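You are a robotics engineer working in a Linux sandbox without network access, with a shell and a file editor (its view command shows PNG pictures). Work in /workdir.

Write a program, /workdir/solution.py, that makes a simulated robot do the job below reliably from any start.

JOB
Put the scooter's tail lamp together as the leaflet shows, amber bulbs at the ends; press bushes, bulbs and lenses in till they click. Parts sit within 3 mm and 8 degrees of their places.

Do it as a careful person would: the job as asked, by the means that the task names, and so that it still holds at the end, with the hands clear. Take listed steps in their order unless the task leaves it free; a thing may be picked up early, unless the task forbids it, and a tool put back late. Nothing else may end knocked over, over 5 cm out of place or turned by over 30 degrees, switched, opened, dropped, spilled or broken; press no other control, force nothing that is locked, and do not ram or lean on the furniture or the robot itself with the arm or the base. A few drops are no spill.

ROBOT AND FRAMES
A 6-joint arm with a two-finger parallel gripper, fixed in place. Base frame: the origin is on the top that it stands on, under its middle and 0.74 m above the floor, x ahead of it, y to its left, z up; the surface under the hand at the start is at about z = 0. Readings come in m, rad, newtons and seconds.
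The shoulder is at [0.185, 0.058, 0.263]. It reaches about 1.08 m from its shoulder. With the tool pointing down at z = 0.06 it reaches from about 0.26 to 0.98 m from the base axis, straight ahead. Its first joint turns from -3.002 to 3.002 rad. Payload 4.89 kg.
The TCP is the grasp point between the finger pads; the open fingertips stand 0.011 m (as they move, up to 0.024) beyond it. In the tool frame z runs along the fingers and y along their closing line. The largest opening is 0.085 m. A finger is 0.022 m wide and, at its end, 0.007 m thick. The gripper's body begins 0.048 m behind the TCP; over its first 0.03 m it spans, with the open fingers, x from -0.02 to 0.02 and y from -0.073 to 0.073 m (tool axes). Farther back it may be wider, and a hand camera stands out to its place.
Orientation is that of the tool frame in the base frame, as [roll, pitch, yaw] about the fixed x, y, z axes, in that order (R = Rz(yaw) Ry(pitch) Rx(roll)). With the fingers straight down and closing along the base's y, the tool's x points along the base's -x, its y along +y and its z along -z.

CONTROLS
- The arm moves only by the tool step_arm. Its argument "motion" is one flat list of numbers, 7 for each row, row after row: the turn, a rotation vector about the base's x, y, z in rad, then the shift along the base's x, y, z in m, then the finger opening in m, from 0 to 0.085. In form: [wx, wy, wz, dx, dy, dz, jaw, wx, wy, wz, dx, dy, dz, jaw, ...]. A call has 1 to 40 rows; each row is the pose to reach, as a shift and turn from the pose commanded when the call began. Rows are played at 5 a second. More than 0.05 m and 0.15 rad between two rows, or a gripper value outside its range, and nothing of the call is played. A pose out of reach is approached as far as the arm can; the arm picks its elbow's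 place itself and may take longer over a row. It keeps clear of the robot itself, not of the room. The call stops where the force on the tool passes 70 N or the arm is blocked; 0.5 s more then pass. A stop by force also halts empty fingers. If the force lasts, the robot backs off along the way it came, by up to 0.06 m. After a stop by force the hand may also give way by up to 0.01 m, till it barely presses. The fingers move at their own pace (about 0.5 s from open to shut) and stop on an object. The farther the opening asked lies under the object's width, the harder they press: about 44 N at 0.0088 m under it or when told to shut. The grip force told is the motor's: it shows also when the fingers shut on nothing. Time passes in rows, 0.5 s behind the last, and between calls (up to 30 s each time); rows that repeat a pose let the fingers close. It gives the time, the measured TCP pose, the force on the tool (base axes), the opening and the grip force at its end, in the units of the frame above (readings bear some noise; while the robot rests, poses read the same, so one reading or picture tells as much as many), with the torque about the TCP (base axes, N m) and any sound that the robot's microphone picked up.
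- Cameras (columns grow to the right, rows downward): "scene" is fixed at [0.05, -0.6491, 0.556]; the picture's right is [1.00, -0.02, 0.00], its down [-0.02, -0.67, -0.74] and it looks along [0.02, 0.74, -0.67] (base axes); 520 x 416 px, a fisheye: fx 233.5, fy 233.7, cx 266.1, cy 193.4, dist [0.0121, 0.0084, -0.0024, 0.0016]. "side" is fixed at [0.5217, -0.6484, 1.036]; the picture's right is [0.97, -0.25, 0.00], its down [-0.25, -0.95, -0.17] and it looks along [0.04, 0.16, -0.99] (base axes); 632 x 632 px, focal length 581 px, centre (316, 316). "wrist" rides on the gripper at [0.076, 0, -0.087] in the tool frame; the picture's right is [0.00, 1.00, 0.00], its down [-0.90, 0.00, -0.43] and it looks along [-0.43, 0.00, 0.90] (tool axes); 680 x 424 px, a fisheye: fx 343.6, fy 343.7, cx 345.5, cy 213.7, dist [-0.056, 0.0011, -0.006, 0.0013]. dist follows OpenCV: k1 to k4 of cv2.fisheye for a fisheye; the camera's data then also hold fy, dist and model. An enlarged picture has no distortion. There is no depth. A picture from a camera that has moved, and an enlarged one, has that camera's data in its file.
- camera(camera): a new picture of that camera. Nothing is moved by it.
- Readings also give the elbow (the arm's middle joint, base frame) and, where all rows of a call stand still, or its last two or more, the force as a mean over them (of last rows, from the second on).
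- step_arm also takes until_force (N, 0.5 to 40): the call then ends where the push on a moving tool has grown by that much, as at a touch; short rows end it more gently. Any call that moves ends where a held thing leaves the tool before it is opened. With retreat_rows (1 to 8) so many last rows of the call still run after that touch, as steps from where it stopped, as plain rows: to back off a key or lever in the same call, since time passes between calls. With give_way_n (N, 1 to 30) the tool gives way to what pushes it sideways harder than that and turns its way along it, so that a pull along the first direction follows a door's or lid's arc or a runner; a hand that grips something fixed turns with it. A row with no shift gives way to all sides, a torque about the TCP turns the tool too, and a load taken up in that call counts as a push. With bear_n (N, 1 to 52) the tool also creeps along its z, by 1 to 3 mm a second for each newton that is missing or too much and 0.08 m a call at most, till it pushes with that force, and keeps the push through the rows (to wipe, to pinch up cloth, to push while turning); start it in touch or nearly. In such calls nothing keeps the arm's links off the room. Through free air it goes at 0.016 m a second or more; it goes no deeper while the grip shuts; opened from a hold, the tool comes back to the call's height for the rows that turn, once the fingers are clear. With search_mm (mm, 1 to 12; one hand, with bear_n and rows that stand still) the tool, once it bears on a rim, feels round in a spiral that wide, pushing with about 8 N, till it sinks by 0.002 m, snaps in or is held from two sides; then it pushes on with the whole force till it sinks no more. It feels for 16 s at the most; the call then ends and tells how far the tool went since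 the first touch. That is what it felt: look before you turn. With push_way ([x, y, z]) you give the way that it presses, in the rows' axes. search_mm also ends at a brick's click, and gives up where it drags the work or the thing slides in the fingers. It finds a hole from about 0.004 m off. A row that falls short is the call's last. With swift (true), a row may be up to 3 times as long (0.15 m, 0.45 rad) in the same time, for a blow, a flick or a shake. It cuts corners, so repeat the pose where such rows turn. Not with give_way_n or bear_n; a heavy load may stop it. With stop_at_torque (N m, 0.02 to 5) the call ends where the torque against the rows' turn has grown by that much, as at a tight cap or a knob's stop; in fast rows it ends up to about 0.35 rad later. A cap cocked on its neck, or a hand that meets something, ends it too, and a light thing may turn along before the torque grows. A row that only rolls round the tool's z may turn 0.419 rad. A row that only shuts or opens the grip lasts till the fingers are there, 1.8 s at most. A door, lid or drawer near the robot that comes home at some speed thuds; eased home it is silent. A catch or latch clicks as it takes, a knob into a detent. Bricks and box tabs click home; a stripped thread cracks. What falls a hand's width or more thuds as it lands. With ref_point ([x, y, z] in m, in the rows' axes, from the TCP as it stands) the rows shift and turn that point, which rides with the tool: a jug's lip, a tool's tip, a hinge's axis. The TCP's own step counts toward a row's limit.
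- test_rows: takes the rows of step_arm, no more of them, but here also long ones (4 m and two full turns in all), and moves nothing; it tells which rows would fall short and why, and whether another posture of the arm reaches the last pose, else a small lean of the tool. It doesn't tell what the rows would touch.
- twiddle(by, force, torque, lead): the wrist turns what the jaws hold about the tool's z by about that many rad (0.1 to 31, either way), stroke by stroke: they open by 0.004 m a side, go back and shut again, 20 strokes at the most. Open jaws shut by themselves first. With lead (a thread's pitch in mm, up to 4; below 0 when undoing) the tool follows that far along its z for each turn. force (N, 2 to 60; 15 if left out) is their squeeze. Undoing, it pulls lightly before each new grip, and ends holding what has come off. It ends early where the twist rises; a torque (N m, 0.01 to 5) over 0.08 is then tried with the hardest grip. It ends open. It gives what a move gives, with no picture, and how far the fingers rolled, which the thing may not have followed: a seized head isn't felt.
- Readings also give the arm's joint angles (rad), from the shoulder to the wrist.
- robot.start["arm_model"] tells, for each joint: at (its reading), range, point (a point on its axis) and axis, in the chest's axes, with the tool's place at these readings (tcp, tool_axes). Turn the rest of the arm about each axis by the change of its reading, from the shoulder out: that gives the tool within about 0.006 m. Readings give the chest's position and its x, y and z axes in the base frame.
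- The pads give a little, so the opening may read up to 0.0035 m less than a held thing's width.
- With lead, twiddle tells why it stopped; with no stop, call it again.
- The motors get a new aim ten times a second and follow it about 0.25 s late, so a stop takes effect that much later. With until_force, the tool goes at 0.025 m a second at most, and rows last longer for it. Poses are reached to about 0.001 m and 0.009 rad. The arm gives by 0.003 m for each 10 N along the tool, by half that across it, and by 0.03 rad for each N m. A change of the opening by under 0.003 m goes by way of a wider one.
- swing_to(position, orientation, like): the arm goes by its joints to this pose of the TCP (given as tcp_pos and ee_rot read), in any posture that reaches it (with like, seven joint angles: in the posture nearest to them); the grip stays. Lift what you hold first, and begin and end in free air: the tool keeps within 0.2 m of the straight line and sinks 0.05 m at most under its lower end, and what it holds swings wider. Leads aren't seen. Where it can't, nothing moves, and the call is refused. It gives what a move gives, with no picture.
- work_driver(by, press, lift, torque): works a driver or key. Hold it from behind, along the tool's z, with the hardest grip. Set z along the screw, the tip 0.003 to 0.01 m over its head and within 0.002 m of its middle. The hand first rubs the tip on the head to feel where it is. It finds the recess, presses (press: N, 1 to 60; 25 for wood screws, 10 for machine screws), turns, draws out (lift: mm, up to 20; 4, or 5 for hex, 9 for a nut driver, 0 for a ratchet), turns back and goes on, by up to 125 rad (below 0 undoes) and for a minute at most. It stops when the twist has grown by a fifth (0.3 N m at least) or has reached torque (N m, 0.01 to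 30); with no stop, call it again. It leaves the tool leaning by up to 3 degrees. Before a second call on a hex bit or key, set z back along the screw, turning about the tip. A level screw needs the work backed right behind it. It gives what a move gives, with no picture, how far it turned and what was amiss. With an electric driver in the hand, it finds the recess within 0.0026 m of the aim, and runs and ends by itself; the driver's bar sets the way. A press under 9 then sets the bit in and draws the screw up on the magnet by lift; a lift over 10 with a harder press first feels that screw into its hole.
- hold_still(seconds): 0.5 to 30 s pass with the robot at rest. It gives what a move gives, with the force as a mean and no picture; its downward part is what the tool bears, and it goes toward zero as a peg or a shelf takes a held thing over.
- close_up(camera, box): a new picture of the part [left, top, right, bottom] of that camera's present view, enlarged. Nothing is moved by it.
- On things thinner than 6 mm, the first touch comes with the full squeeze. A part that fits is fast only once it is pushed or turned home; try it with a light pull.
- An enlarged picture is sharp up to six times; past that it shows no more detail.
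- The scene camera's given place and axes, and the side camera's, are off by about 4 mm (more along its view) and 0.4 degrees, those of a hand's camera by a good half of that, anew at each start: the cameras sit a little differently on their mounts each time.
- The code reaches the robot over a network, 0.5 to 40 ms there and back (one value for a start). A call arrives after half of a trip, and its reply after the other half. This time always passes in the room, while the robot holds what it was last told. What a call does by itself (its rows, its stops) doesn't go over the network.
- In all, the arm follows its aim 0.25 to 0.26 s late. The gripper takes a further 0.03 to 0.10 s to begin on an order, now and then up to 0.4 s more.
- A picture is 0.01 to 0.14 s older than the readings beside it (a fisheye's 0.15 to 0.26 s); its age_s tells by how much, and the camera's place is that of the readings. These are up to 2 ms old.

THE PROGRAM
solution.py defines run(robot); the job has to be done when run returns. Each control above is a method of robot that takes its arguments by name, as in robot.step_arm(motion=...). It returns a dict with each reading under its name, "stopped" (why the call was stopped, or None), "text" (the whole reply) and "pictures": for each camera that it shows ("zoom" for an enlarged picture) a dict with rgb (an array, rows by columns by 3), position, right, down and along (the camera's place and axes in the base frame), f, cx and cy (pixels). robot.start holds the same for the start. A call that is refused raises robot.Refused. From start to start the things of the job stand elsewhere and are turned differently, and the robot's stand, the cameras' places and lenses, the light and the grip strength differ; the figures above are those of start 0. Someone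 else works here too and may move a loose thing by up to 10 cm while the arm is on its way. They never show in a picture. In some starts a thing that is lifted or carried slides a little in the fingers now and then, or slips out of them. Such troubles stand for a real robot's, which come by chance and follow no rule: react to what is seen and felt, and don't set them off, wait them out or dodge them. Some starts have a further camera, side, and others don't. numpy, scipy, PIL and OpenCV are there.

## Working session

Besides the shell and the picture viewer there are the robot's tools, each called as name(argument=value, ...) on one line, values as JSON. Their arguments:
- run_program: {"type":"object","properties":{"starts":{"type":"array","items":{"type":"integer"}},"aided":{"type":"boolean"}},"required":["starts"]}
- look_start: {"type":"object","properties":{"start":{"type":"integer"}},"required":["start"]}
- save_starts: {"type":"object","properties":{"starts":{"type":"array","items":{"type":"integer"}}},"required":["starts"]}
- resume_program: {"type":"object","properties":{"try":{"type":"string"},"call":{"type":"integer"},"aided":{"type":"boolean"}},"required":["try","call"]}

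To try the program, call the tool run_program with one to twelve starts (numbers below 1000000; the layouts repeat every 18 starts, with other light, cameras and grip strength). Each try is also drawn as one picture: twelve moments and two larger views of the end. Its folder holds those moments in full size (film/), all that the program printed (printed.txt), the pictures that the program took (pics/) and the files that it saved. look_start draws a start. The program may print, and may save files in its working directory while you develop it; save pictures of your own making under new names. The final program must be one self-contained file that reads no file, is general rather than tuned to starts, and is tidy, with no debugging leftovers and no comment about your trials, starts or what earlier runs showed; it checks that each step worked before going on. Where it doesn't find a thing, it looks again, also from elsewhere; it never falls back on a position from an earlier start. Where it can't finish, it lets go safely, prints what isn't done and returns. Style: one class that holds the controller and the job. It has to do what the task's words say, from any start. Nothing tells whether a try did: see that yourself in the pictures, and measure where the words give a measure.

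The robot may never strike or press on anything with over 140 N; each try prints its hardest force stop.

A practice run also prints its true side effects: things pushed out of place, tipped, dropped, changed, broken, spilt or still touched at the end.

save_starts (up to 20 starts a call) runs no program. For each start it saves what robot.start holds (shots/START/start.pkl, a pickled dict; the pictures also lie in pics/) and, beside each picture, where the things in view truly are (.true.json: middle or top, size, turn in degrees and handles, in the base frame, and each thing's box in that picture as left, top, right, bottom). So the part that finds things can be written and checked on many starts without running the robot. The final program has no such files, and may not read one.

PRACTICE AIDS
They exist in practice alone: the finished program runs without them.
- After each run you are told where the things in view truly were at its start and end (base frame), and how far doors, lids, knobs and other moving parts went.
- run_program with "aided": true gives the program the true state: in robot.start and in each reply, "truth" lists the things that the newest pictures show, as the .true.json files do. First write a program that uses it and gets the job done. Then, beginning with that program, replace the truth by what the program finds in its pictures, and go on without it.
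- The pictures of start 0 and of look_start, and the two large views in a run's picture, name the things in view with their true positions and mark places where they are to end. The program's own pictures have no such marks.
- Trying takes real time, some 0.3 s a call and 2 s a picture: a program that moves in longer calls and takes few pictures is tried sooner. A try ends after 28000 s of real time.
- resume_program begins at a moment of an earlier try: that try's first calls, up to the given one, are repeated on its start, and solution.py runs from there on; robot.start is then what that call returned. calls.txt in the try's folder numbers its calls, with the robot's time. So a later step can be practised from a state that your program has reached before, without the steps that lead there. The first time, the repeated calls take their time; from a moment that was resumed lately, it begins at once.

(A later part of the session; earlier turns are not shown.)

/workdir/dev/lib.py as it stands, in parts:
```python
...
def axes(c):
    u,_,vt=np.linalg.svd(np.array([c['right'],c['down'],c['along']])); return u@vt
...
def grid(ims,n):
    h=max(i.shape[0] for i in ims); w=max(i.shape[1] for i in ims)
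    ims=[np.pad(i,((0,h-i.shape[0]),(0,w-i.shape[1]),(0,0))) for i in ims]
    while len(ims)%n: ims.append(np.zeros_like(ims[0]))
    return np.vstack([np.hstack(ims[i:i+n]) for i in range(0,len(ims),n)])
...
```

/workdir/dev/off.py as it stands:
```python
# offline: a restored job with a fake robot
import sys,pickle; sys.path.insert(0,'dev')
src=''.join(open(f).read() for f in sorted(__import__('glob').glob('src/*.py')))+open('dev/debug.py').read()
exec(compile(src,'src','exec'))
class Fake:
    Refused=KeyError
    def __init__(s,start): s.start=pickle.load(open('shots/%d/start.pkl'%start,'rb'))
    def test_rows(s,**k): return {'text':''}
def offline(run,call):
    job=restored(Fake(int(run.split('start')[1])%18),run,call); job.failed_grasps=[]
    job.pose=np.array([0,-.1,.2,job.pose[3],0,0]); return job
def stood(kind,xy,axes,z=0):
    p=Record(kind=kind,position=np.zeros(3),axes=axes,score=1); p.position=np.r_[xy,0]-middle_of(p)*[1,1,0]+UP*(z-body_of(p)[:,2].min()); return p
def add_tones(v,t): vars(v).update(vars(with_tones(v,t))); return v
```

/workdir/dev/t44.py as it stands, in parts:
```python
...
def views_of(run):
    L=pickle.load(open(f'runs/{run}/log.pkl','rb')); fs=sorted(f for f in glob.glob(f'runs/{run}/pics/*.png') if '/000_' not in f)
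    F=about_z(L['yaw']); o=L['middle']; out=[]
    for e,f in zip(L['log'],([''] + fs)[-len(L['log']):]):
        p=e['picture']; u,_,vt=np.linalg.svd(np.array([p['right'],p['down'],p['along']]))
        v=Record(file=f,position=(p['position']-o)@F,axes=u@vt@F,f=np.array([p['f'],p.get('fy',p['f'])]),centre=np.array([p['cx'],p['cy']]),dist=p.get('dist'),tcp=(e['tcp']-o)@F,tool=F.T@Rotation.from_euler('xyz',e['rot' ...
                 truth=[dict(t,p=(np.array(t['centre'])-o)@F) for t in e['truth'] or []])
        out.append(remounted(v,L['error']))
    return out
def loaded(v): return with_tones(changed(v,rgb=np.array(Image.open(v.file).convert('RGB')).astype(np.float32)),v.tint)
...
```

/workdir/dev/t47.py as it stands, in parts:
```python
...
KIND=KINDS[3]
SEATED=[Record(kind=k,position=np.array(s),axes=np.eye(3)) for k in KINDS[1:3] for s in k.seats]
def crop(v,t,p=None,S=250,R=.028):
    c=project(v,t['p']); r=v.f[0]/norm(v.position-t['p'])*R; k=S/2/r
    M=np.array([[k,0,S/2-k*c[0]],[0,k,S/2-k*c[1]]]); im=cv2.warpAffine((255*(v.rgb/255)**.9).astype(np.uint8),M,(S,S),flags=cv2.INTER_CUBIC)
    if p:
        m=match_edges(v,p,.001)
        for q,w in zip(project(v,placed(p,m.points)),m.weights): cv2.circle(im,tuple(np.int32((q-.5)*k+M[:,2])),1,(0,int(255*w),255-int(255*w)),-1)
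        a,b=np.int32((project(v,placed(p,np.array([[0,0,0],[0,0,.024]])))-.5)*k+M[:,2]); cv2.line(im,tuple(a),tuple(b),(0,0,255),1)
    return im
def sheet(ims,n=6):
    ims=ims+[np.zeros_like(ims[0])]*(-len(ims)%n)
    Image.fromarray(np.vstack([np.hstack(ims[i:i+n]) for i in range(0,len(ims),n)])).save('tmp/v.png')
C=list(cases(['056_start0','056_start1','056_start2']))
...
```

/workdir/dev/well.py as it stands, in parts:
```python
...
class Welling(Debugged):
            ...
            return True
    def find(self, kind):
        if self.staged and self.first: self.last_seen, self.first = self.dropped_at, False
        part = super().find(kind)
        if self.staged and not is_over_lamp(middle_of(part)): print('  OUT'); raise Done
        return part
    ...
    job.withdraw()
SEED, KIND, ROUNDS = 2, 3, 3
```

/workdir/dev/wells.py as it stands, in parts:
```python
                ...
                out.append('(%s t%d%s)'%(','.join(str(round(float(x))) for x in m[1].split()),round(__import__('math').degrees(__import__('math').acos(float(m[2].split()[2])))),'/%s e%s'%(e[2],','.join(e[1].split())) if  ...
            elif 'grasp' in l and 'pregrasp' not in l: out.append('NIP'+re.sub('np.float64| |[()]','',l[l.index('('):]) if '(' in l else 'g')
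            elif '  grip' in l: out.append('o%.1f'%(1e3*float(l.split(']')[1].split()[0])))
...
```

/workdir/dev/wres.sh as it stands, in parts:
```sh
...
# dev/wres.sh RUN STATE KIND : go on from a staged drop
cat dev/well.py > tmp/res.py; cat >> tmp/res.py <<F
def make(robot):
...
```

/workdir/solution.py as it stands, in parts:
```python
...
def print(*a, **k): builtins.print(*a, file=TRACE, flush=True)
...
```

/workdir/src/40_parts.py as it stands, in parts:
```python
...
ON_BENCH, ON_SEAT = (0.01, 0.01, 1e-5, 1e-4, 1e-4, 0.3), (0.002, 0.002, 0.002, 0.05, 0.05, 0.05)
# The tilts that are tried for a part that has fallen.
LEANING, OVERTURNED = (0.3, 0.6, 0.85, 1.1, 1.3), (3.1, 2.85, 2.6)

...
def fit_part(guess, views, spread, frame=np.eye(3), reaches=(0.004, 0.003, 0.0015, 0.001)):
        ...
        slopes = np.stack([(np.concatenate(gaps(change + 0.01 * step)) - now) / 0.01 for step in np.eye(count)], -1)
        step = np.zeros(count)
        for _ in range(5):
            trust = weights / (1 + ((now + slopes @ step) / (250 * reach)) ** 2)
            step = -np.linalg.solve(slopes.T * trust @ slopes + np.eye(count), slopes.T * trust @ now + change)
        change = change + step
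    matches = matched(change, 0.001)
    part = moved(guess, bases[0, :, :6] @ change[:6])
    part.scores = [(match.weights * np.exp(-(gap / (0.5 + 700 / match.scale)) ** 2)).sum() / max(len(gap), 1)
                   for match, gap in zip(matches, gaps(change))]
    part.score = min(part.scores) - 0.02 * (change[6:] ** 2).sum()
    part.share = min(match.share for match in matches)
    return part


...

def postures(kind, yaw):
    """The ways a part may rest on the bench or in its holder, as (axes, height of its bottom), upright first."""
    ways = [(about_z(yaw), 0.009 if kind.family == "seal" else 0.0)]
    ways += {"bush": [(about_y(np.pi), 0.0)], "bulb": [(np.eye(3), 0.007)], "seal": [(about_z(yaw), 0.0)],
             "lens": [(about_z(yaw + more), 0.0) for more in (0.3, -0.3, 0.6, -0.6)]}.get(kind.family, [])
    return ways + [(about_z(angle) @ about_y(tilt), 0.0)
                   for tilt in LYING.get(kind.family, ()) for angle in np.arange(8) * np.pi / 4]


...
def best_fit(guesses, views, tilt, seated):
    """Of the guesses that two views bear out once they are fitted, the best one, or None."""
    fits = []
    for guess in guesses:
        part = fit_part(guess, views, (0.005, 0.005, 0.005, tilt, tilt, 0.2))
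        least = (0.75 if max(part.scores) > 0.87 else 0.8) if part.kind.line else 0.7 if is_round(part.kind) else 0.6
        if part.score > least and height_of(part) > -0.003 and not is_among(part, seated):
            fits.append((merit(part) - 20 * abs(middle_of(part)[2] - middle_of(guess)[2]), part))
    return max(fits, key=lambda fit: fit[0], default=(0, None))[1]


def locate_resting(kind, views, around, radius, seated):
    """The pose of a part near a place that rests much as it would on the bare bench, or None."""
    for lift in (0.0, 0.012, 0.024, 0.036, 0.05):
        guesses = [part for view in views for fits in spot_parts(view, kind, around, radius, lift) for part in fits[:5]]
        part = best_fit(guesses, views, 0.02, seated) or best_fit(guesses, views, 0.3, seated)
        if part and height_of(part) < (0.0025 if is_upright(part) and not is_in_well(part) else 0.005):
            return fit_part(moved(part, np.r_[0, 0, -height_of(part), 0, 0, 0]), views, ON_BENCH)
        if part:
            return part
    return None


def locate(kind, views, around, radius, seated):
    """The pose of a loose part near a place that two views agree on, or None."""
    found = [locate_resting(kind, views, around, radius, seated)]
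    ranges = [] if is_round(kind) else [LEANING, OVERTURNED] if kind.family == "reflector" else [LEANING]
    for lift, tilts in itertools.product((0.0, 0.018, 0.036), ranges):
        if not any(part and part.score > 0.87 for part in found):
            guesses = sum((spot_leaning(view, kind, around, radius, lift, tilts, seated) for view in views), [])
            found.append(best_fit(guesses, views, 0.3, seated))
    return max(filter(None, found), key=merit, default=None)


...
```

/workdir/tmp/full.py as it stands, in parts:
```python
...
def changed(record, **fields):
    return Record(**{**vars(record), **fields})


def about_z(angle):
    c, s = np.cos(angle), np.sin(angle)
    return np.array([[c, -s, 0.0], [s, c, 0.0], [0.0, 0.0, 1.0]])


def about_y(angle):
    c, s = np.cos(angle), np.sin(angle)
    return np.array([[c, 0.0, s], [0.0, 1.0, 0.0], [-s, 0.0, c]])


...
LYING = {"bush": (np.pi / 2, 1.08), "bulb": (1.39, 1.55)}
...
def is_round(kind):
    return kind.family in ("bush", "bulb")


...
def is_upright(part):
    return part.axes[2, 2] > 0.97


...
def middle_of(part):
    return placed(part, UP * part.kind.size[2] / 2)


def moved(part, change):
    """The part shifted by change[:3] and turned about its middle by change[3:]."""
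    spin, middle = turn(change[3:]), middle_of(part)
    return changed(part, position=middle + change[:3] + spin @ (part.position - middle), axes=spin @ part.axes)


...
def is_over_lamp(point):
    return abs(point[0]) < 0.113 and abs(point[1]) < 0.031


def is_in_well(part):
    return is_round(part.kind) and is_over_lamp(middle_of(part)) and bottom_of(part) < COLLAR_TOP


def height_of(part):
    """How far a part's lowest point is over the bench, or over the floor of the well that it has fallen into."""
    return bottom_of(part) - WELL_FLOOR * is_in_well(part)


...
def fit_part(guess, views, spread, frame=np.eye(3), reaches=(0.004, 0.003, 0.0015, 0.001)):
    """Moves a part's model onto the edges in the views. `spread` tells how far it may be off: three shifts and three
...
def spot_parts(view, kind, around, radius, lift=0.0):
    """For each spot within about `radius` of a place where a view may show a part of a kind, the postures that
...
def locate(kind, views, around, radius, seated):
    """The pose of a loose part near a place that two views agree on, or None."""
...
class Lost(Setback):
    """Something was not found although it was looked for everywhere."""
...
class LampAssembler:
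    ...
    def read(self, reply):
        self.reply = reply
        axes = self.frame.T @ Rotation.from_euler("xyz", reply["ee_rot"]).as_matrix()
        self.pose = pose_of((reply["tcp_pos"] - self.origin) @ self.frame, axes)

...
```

View /workdir/tmp/v.png

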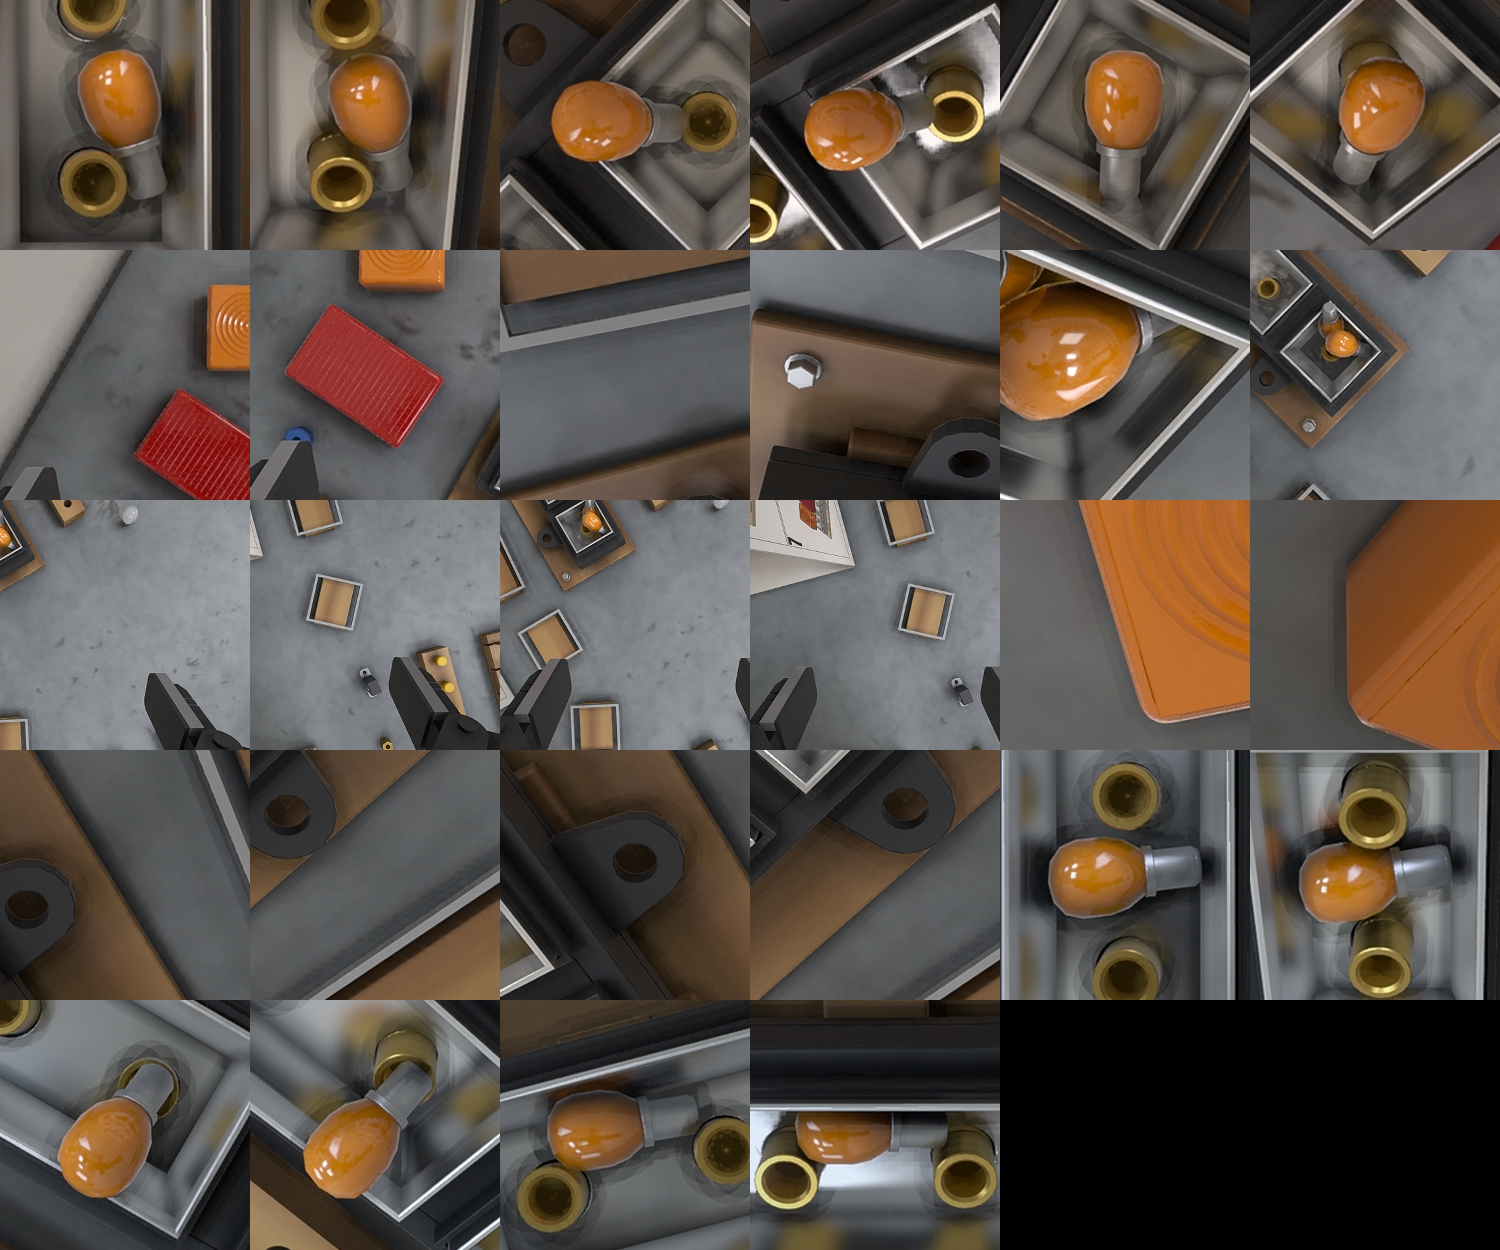

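```bash
cd /workdir && sed -i "s#fs=sorted(f for f in glob.glob(f'runs/{run}/pics/\*.png') if '/000_' not in f)#fs=sorted((f for f in glob.glob(f'runs/{run}/pics/*.png') if '/000_' not in f),key=lambda f:int(f.split('/')[-1].split('_')[0]))#" dev/t44.py && cat > dev/t48.py <<'E'
import sys; sys.path.insert(0,'dev')
exec(open("dev/t47.py").read().split("\nif __name__")[0])
ims=[]; t0=time.time()
for run,a,b,t in C[:8]+C[-3:]+C[9:10]:
    vs=[loaded(a),loaded(b)]; p=locate(KIND,vs,t['p'],0.02,SEATED)
    print(run,a.file[-13:-9],(t['p']*1e3).round(),t['tilt'],*(['NONE'] if p is None else [((middle_of(p)-t['p'])*1e3).round(1),round(np.degrees(np.arccos(p.axes[2,2].clip(-1,1)))),np.round(p.scores,2)]))
    ims+=[crop(v,t,p) for v in vs]
sheet(ims); print(time.time()-t0)
E
OMP_NUM_THREADS=1 timeout 500 python3 dev/t48.py
```

```text
056_start0 /239 [ 7.  7. 29.] 84 NONE
056_start0 /295 [68. 13. 46.] 42 [-3.4  2.3 -1.1] 19 [0.77 0.76]
056_start0 /357 [84. -3. 40.] 78 [ 0.4 -1.3 -2.1] 80 [0.82 0.84]
056_start1 /277 [-1. -2. 29.] 84 [ 1.7  1.2 -1.8] 80 [0.74 0.75]
056_start1 /343 [-67. -15.  38.] 151 NONE
056_start1 /396 [-84. -13.  38.] 27 [ 2.5 -0.8 -1.3] 5 [0.69 0.74]
056_start1 /418 [-67. -15.  38.] 149 NONE
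056_start1 /418 [-87. -13.  37.] 35 NONE
056_start2 /253 [-3. -1. 29.] 79 [-0.2  1.1 -1.3] 80 [0.69 0.6 ]
056_start2 /314 [19. -9. 44.] 53 [ 1.  -7.  -6.6] 18 [0.66 0.5 ]
056_start2 /373 [-1. 11. 29.] 83 NONE
056_start1 /696 [-87. -11.  40.] 62 NONE
17.55314612388611
```

View /workdir/tmp/v.png

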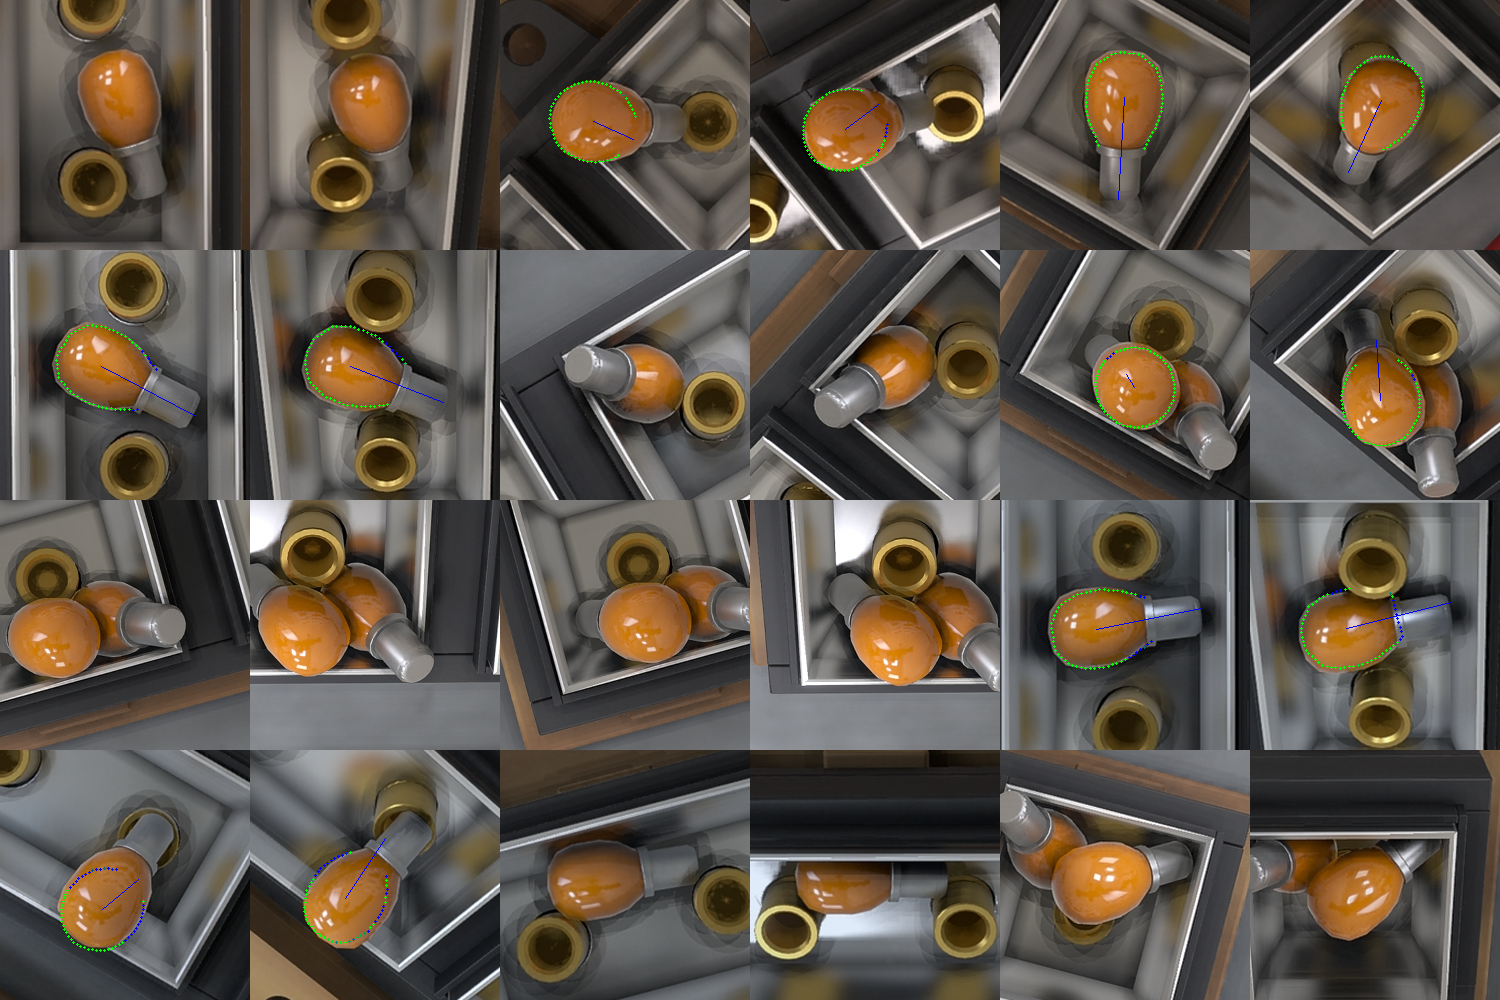

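```bash
cd /workdir && cat > dev/t49.py <<'E'
import sys; sys.path.insert(0,'dev')
exec(open("dev/t47.py").read().split("\nif __name__")[0])
ims=[]
for run,a,b,t in [C[0],C[4],C[-1],C[-3]]:
    vs=[loaded(a),loaded(b)]; print(run,(t['p']*1e3).round(),t['tilt'])
    for lift in (.012,.024):
        G=[]
        for v in vs:
            F=spot_parts(v,KIND,t['p'],.02,lift); G+=[p for f in F for p in f[:5]]
            print('  ',lift,[[(round(p.score,2),round(p.share,2),round(p.axes[2,2],1)) for p in f[:3]] for f in F])
        R=sorted([fit_part(g,vs,(.005,.005,.005,.3,.3,.2)) for g in G],key=lambda p:-p.score)
        print('    ->',[(round(p.score,2),np.round(p.scores,2),((middle_of(p)-t['p'])*1e3).round(1),round(height_of(p)*1e3,1)) for p in R[:2]])
    for v in vs:
        ims+=[crop(v,t,R[0] if R else None),crop(changed(v,rgb=np.repeat((v.tones['amber'][...,None]/2).clip(0,1)*255,3,-1)),t)]
sheet(ims,4)
E
OMP_NUM_THREADS=1 timeout 500 python3 dev/t49.py | sed 's/np.float64//g; s/array//g'
```

```text
056_start0 [ 7.  7. 29.] 84
   0.012 [[((0.92), (1.0), (0.0)), ((0.92), (1.0), (0.2)), ((0.92), (1.0), (0.0))]]
   0.012 [[((0.84), (0.75), (0.2)), ((0.82), (0.67), (0.0)), ((0.81), (0.65), (0.0))]]
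    -> [((0.71), ([0.72, 0.75]), ([ 0.4,  0.4, -3.7]), (-5.3)), ((0.69), ([0.7 , 0.74]), ([ 0.4,  0.4, -3.7]), (-5.4))]
   0.024 [[((0.62), (0.98), (0.2)), ((0.59), (1.0), (0.2)), ((0.59), (1.0), (0.0))]]
   0.024 [[((0.68), (1.0), (0.0)), ((0.67), (1.0), (0.2)), ((0.59), (1.0), (0.0))]]
    -> [((0.68), ([0.68, 0.72]), ([ 0.5,  0.7, -2.1]), (-2.5)), ((0.67), ([0.67, 0.74]), ([ 0.4,  0.5, -2.2]), (-2.9))]
056_start1 [-67. -15.  38.] 151
   0.012 [[((0.5), (0.91), (0.2)), ((0.48), (0.85), (0.0))]]
   0.012 [[((0.74), (0.77), (0.2)), ((0.67), (0.7), (0.0)), ((0.51), (0.65), (0.2))]]
    -> [((0.34), ([0.35, 0.5 ]), ([ -3.9,   2.5, -15. ]), (-13.7)), ((0.32), ([0.76, 0.33]), ([  1.8,  -5.2, -20.9]), (-10.4))]
   0.024 []
   0.024 [[((0.48), (0.93), (0.0)), ((0.48), (1.0), (0.2)), ((0.47), (0.98), (0.2))]]
    -> [((0.32), ([0.32, 0.47]), ([ 6.3,  2. , -6.8]), (2.7)), ((0.32), ([0.32, 0.49]), ([ 6.1,  2.1, -8.6]), (2.2))]
056_start2 [-1. 11. 29.] 83
   0.012 [[((0.82), (0.77), (0.0)), ((0.81), (0.93), (0.2)), ((0.64), (0.8), (0.0))]]
   0.012 [[((0.64), (0.69), (0.0)), ((0.58), (0.7), (0.0)), ((0.57), (0.77), (0.2))]]
    -> [((0.51), ([0.85, 0.51]), ([ -1.3,   0.6, -11. ]), (-9.7)), ((0.49), ([0.49, 0.57]), ([-12.2,   2.3,  -6.6]), (-7.9))]
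   0.024 [[((0.56), (1.0), (0.2)), ((0.51), (1.0), (1.0)), ((0.54), (0.94), (0.0))]]
   0.024 [[((0.53), (0.85), (0.0)), ((0.48), (0.87), (0.2))]]
    -> [((0.53), ([0.55, 0.53]), ([-13.1,  -0.2,   2.3]), (2.1)), ((0.53), ([0.59, 0.53]), ([0.6, 1.4, 1.1]), (2.3))]
056_start2 [-3. -1. 29.] 79
   0.012 [[((0.83), (1.0), (0.2)), ((0.8), (1.0), (0.0)), ((0.78), (1.0), (0.2))]]
   0.012 [[((0.8), (0.67), (0.0)), ((0.79), (0.67), (0.2)), ((0.74), (0.69), (0.0))]]
    -> [((0.4), ([0.9, 0.4]), ([  0.9,  -0.6, -10.9]), (-10.0)), ((0.4), ([0.8, 0.4]), ([ -0.5,  -0.7, -10.2]), (-9.6))]
   0.024 [[((0.67), (1.0), (0.2)), ((0.66), (1.0), (0.2)), ((0.65), (1.0), (0.0))]]
   0.024 [[((0.79), (0.83), (0.2)), ((0.77), (0.85), (0.0)), ((0.74), (0.87), (0.2))]]
    -> [((0.71), ([0.71, 0.71]), ([-0.2,  1.5,  0.2]), (-0.1)), ((0.71), ([0.71, 0.73]), ([  1.4, -12.1,   1.4]), (1.4))]
```

View /workdir/tmp/v.png

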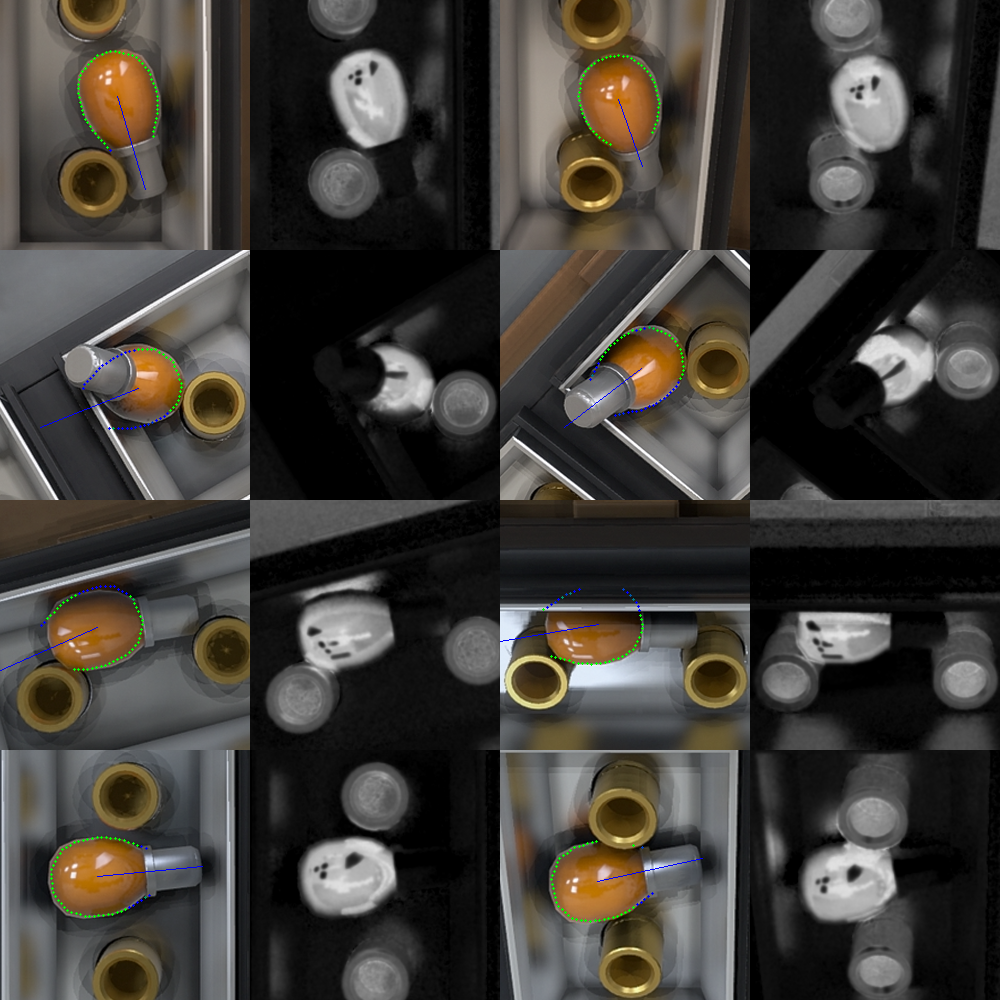

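```bash
cd /workdir && cp -r src tmp/src_1355 && python3 - <<'E'
p='src/40_parts.py'; s=open(p).read()
old=s[s.index("def locate_resting"):s.index("def locate(kind")]
new='''def grounded(part, views):
    """A part that is close to the bench or to a well's floor, fitted anew as resting on it."""
    if height_of(part) > (0.0025 if is_upright(part) and not is_in_well(part) else 0.005):
        return part
    resting = fit_part(moved(part, np.r_[0, 0, -height_of(part), 0, 0, 0]), views, ON_BENCH)
    return part if is_in_well(part) and height_of(part) > 0 and resting.score < part.score - 0.04 else resting


def locate_resting(kind, views, around, radius, seated):
    """The pose of a part near a place that rests much as it would on the bare bench, or None."""
    found = []
    for lift in (0.0, 0.012, 0.022, 0.032, 0.042, 0.052) if is_round(kind) else (0.0, 0.012, 0.024, 0.036, 0.05):
        guesses = [part for view in views for fits in spot_parts(view, kind, around, radius, lift) for part in fits[:5]]
        part = best_fit(guesses, views, 0.02, seated)
        if part and not is_in_well(part):
            return grounded(part, views)
        found += filter(None, [part, best_fit(guesses, views, 0.3, seated)])
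        if found and not is_in_well(found[-1]):
            break
    return grounded(max(found, key=merit), views) if found else None


'''
s=s.replace(old,new)
s=s.replace('''def postures(kind, yaw):
    """The ways a part may rest on the bench or in its holder, as (axes, height of its bottom), upright first."""
''','''def postures(kind, yaw, propped):
    """The ways a part may rest on the bench or in its holder, or be propped up by the lamp,
    as (axes, height of its bottom), upright first."""
''')
s=s.replace('''    return ways + [(about_z(angle) @ about_y(tilt), 0.0)
                   for tilt in LYING.get(kind.family, ()) for angle in np.arange(8) * np.pi / 4]
''','''    tilts = LYING.get(kind.family, ()) + (PROPPED if propped and is_round(kind) else ())
    return ways + [(about_z(angle) @ about_y(tilt), 0.0) for tilt in tilts for angle in np.arange(8) * np.pi / 4]
''')
s=s.replace("postures(kind, yaw):","postures(kind, yaw, lift > 0 and is_over_lamp(grid[row, column])):")
s=s.replace("LEANING, OVERTURNED = (0.3, 0.6, 0.85, 1.1, 1.3), (3.1, 2.85, 2.6)","LEANING, OVERTURNED, PROPPED = (0.3, 0.6, 0.85, 1.1, 1.3), (3.1, 2.85, 2.6), (0.6, 1.0, 2.1, 2.6)")
s=s.replace('''    part.scores = [(match.weights * np.exp(-(gap / (0.5 + 700 / match.scale)) ** 2)).sum() / max(len(gap), 1)
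''','''    slack = 0.8 if is_in_well(part) else 0.5
    part.scores = [(match.weights * np.exp(-(gap / (slack + 700 / match.scale)) ** 2)).sum() / max(len(gap), 1)
''')
s=s.replace("height_of(part) > -0.003 and","height_of(part) > (-0.005 if is_in_well(part) else -0.003) and")
open(p,'w').write(s)
E
(OMP_NUM_THREADS=1 timeout 550 python3 dev/t45.py > tmp/t45.txt 2>&1; cp tmp/v.png tmp/v45.png) & OMP_NUM_THREADS=1 timeout 500 python3 dev/t48.py; cp tmp/v.png tmp/v48.png; wait; cat tmp/t45.txt
```

```text
056_start0 /239 [ 7.  7. 29.] 84 [-4.6 -1.7  7.3] 163 [0.8  0.84]
056_start0 /295 [68. 13. 46.] 42 [-5.5  7.4 12.3] 149 [0.7  0.84]
056_start0 /357 [84. -3. 40.] 78 [ 0.2 -0.6 -1.8] 70 [0.92 0.92]
056_start1 /277 [-1. -2. 29.] 84 [-5.5 -9.1  4. ] 121 [0.78 0.83]
056_start1 /343 [-67. -15.  38.] 151 NONE
056_start1 /396 [-84. -13.  38.] 27 [ 2.2 -0.6 -1.2] 8 [0.83 0.83]
056_start1 /418 [-67. -15.  38.] 149 [-12.1   1.5  13. ] 148 [0.81 0.82]
056_start1 /418 [-87. -13.  37.] 35 [ 8.7 -0.5 13.8] 147 [0.82 0.83]
056_start2 /253 [-3. -1. 29.] 79 [-1.3  0.4  6.2] 120 [0.87 0.86]
056_start2 /314 [19. -9. 44.] 53 [-0.2 -1.4 -0. ] 48 [0.9  0.87]
056_start2 /373 [-1. 11. 29.] 83 NONE
056_start1 /696 [-87. -11.  40.] 62 [ 0.9  1.2 -4. ] 34 [0.79 0.75]
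51.10505175590515
053_start0 119 122 [ 2. 11. 29.] 180 [0.4 0.6 0.7] -9 [0.98 0.9 ]
053_start1 116 119 [-86.   4.  43.] 0 [ 0.2  0.7 10.2] 180 [0.84 0.79]
054_start0 119 122 [ 5.  7. 29.] 0 [-0.8 -0.9  2.8] 8 [0.97 0.97]
054_start0 182 185 [-91.  14.  29.] 90 [-0.4 -0.1 -0.2] -13 [0.95 0.89]
054_start0 201 205 [-91.  14.  29.] 90 [-0.5 -0.  -0.1] -10 [0.96 0.94]
054_start0 539 542 [ 31. -11.  29.] 90 [-1.   0.7  1.1] 9 [0.93 0.8 ]
054_start0 587 590 [92. 12. 29.] 90 [ 0.2 -0.2  1.2] 10 [0.87 0.95]
054_start1 220 223 [ 28. -14.  29.] 0 [1.1 0.9 2.6] 9 [0.94 0.93]
054_start1 322 325 [-73. -14.  29.] 44 [0.9 0.5 1.3] -9 [0.95 0.88]
054_start1 365 368 [-73. -14.  29.] 44 [-19.3  25.5  -0.1] 15 [0.94 0.93]
054_start1 531 534 [-95.  10.  28.] 61 [1.3 0.2 1.1] -4 [0.93 0.88]
054_start1 551 554 [-95.  10.  28.] 61 [ 21.8 -23.8   2.2] -24 [0.98 0.95]
054_start2 196 200 [ 69. -12.  29.] 90 [-0.4  0.2  0.1] -13 [0.9  0.71]
054_start2 236 239 [ 69. -11.  29.] 90 [-0.5 -0.1  0.6] -10 [0.93 0.85]
054_start2 664 667 [ 69. -12.  29.] 78 [-0.1  0.7  1.8] 25 [0.83 0.83]
054_start4 386 389 [-3. -5. 30.] 0 [-1.4 -0.3  2.3] 6 [0.96 0.95]
054_start5 127 130 [ 13. -14.  29.] 180 [-2.2 -2.3  2.5] -29 [0.9 0.9]
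054_start5 178 181 [ -4. -10.  29.] 90 NONE
054_start5 178 181 [ 15. -15.  29.] 180 NONE
46 found 19 bad; rms [ 4.35  5.17  1.86 28.03] mean [-0.13  0.18  0.9   2.65] 217s
```

View /workdir/tmp/v48.png

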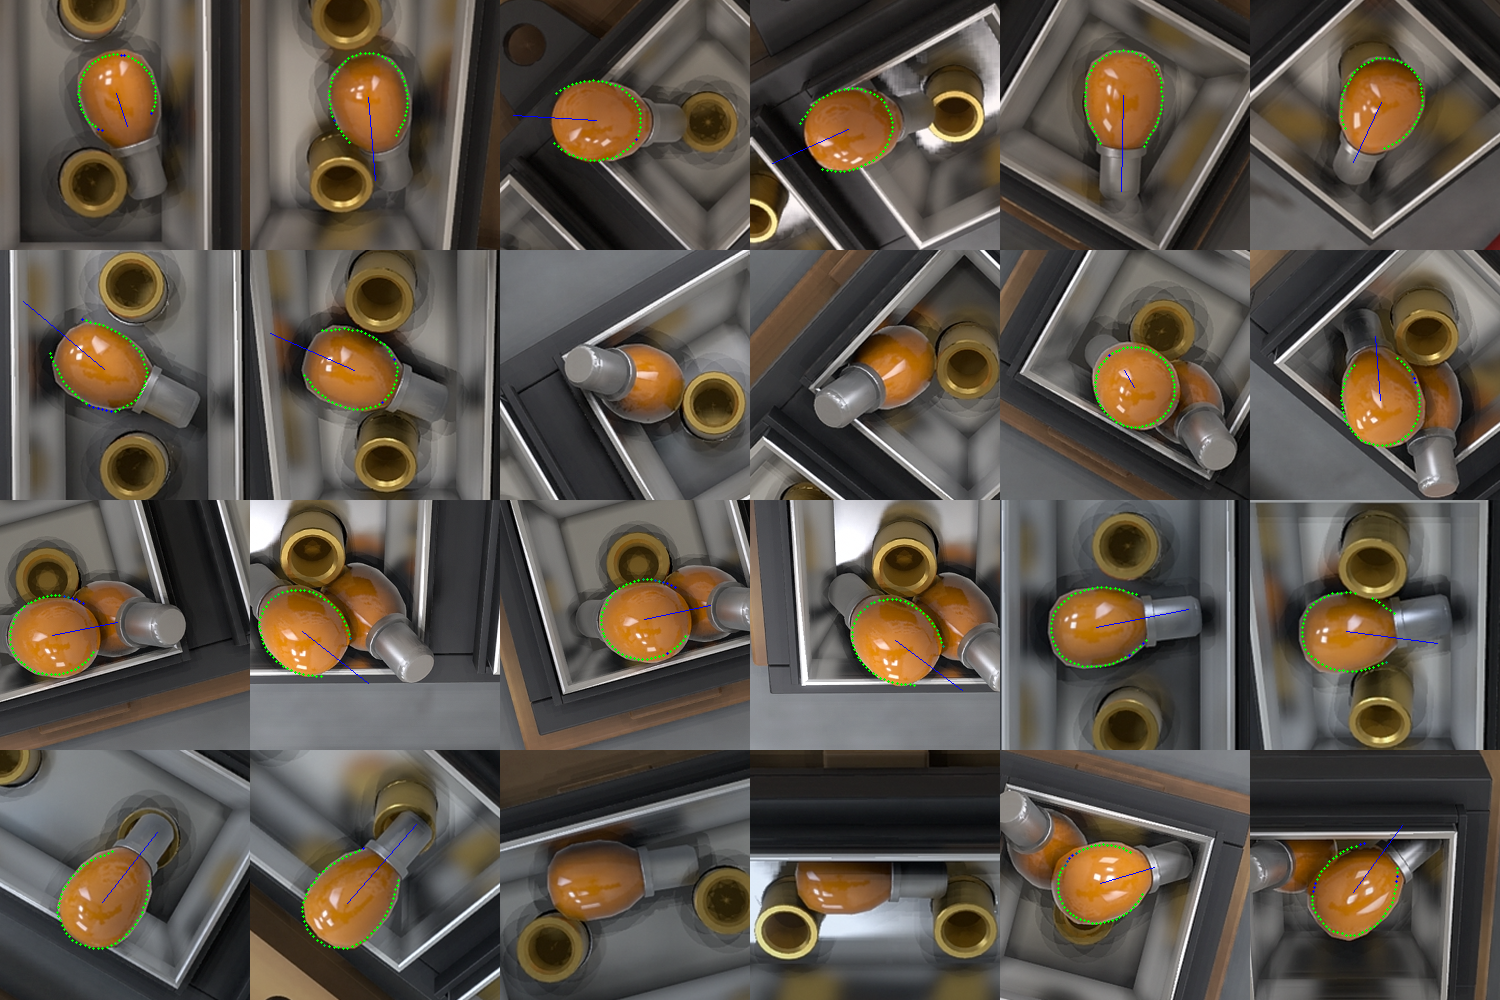

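```bash
cd /workdir && python3 - <<'E'
p='src/40_parts.py'; s=open(p).read()
old=s[s.index("def grounded"):s.index("def locate_resting")]
new='''def grounded(part, views):
    """A part that is close over the bench or a well's floor, fitted anew as resting on it; any other as it is."""
    hard_to_measure = part.kind.family == "bush" if is_in_well(part) else not is_upright(part)
    if height_of(part) > (0.005 if hard_to_measure else 0.0025):
        return part
    return fit_part(moved(part, np.r_[0, 0, -height_of(part), 0, 0, 0]), views, ON_BENCH)


'''
s=s.replace(old,new)
s=s.replace("(0.6, 1.0, 2.1, 2.6)","(0.6, 1.0)")
s=s.replace("(0.0, 0.012, 0.022, 0.032, 0.042, 0.052) if is_round(kind) else (0.0, 0.012, 0.024, 0.036, 0.05)","(0.0, 0.012, 0.021, 0.03, 0.039, 0.05)")
open(p,'w').write(s)
E
(OMP_NUM_THREADS=1 timeout 550 python3 dev/t45.py > tmp/t45.txt 2>&1; cp tmp/v.png tmp/v45.png) & OMP_NUM_THREADS=1 timeout 500 python3 dev/t48.py; cp tmp/v.png tmp/v48.png; wait; cat tmp/t45.txt
```

```text
056_start0 /239 [ 7.  7. 29.] 84 [ 0.2 -0.6  0.9] 68 [0.65 0.8 ]
056_start0 /295 [68. 13. 46.] 42 [-0.1  1.   0.3] 39 [0.91 0.91]
056_start0 /357 [84. -3. 40.] 78 [ 0.4 -0.8 -1.8] 74 [0.91 0.92]
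056_start1 /277 [-1. -2. 29.] 84 [ 1.6  1.3 -1.6] 79 [0.78 0.8 ]
056_start1 /343 [-67. -15.  38.] 151 NONE
056_start1 /396 [-84. -13.  38.] 27 [ 2.2 -0.7 -1.3] 8 [0.82 0.83]
056_start1 /418 [-67. -15.  38.] 149 [-19.5   2.1  -1.9] 33 [0.74 0.83]
056_start1 /418 [-87. -13.  37.] 35 [12.  -3.1  5.6] 86 [0.78 0.76]
056_start2 /253 [-3. -1. 29.] 79 [-1.5  1.8  2.2] 66 [0.66 0.7 ]
056_start2 /314 [19. -9. 44.] 53 [-0.2 -1.5 -0.3] 47 [0.91 0.88]
056_start2 /373 [-1. 11. 29.] 83 NONE
056_start1 /696 [-87. -11.  40.] 62 [ 0.1  1.4 -4.9] 42 [0.77 0.82]
37.7931342124939
053_start1 116 119 [-86.   4.  43.] 0 [ 0.2  0.7 10.1] 180 [0.84 0.8 ]
054_start0 119 122 [ 5.  7. 29.] 0 [-0.6 -0.6  0.6] 10 [0.95 0.92]
054_start0 182 185 [-91.  14.  29.] 90 [-0.4 -0.2 -0.2] -13 [0.95 0.88]
054_start0 201 205 [-91.  14.  29.] 90 [-0.5 -0.  -0.1] -10 [0.96 0.94]
054_start1 220 223 [ 28. -14.  29.] 0 [0.8 0.6 0.7] 9 [0.89 0.91]
054_start1 239 242 [ 28. -14.  29.] 0 [0.3 0.4 0.8] 10 [0.96 0.95]
054_start1 322 325 [-73. -14.  29.] 44 [0.9 0.6 1.3] -9 [0.95 0.89]
054_start1 365 368 [-73. -14.  29.] 44 [-19.3  25.5  -0.1] 14 [0.94 0.93]
054_start1 531 534 [-95.  10.  28.] 61 [1.3 0.2 1.1] -4 [0.93 0.88]
054_start1 551 554 [-95.  10.  28.] 61 [ 21.8 -23.8   2.2] -23 [0.98 0.95]
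054_start2 196 200 [ 69. -12.  29.] 90 [-0.4  0.2  0.1] -13 [0.9  0.72]
054_start2 236 239 [ 69. -11.  29.] 90 [-0.5  0.   0.1] -10 [0.94 0.78]
054_start2 664 667 [ 69. -12.  29.] 78 [-0.2  0.7  1.7] 25 [0.84 0.84]
054_start4 386 389 [-3. -5. 30.] 0 [-1.  -0.3 -0.1] 8 [0.92 0.88]
054_start5 178 181 [ -4. -10.  29.] 90 NONE
054_start5 178 181 [ 15. -15.  29.] 180 NONE
46 found 16 bad; rms [ 4.33  5.16  1.68 27.69] mean [-0.1   0.23  0.66  3.06] 175s
```

```bash
cd /workdir && python3 - <<'E'
p='src/40_parts.py'; s=open(p).read()
old=s[s.index("def locate_resting"):s.index("def locate(kind")]
new='''def resting_fits(kind, views, around, radius, seated):
    """Poses of a part near a place that rests much as it would on the bare bench, tried at ever greater heights.
    The first one that is in plain sight, not in a well, is the last."""
    for lift in (0.0, 0.012, 0.021, 0.03, 0.039, 0.05):
        guesses = [part for view in views for fits in spot_parts(view, kind, around, radius, lift) for part in fits[:5]]
        for part in filter(None, (best_fit(guesses, views, tilt, seated) for tilt in (0.02, 0.3))):
            yield part
            if not is_in_well(part):
                return


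'''
s=s.replace(old,new)
s=s.replace('''    found = [locate_resting(kind, views, around, radius, seated)]
''','''    resting = max(resting_fits(kind, views, around, radius, seated), key=merit, default=None)
    found = [resting and grounded(resting, views)]
''')
open(p,'w').write(s)
p='dev/well.py'; s=open(p).read()
s=s.replace("    def find(self, kind):\n","    def find(self, kind):\n        if self.robot.calls > 520: raise Lost('harness cap')\n")
s=s.replace("SEED, KIND, ROUNDS = 2, 3, 3","SEED, KIND, ROUNDS = 3, 0, 4")
open(p,'w').write(s)
E
grep -n "locate_resting" src/*.py dev/debug.py; dev/build.sh debug dev/well.py
```

```text
1947 solution.py
```

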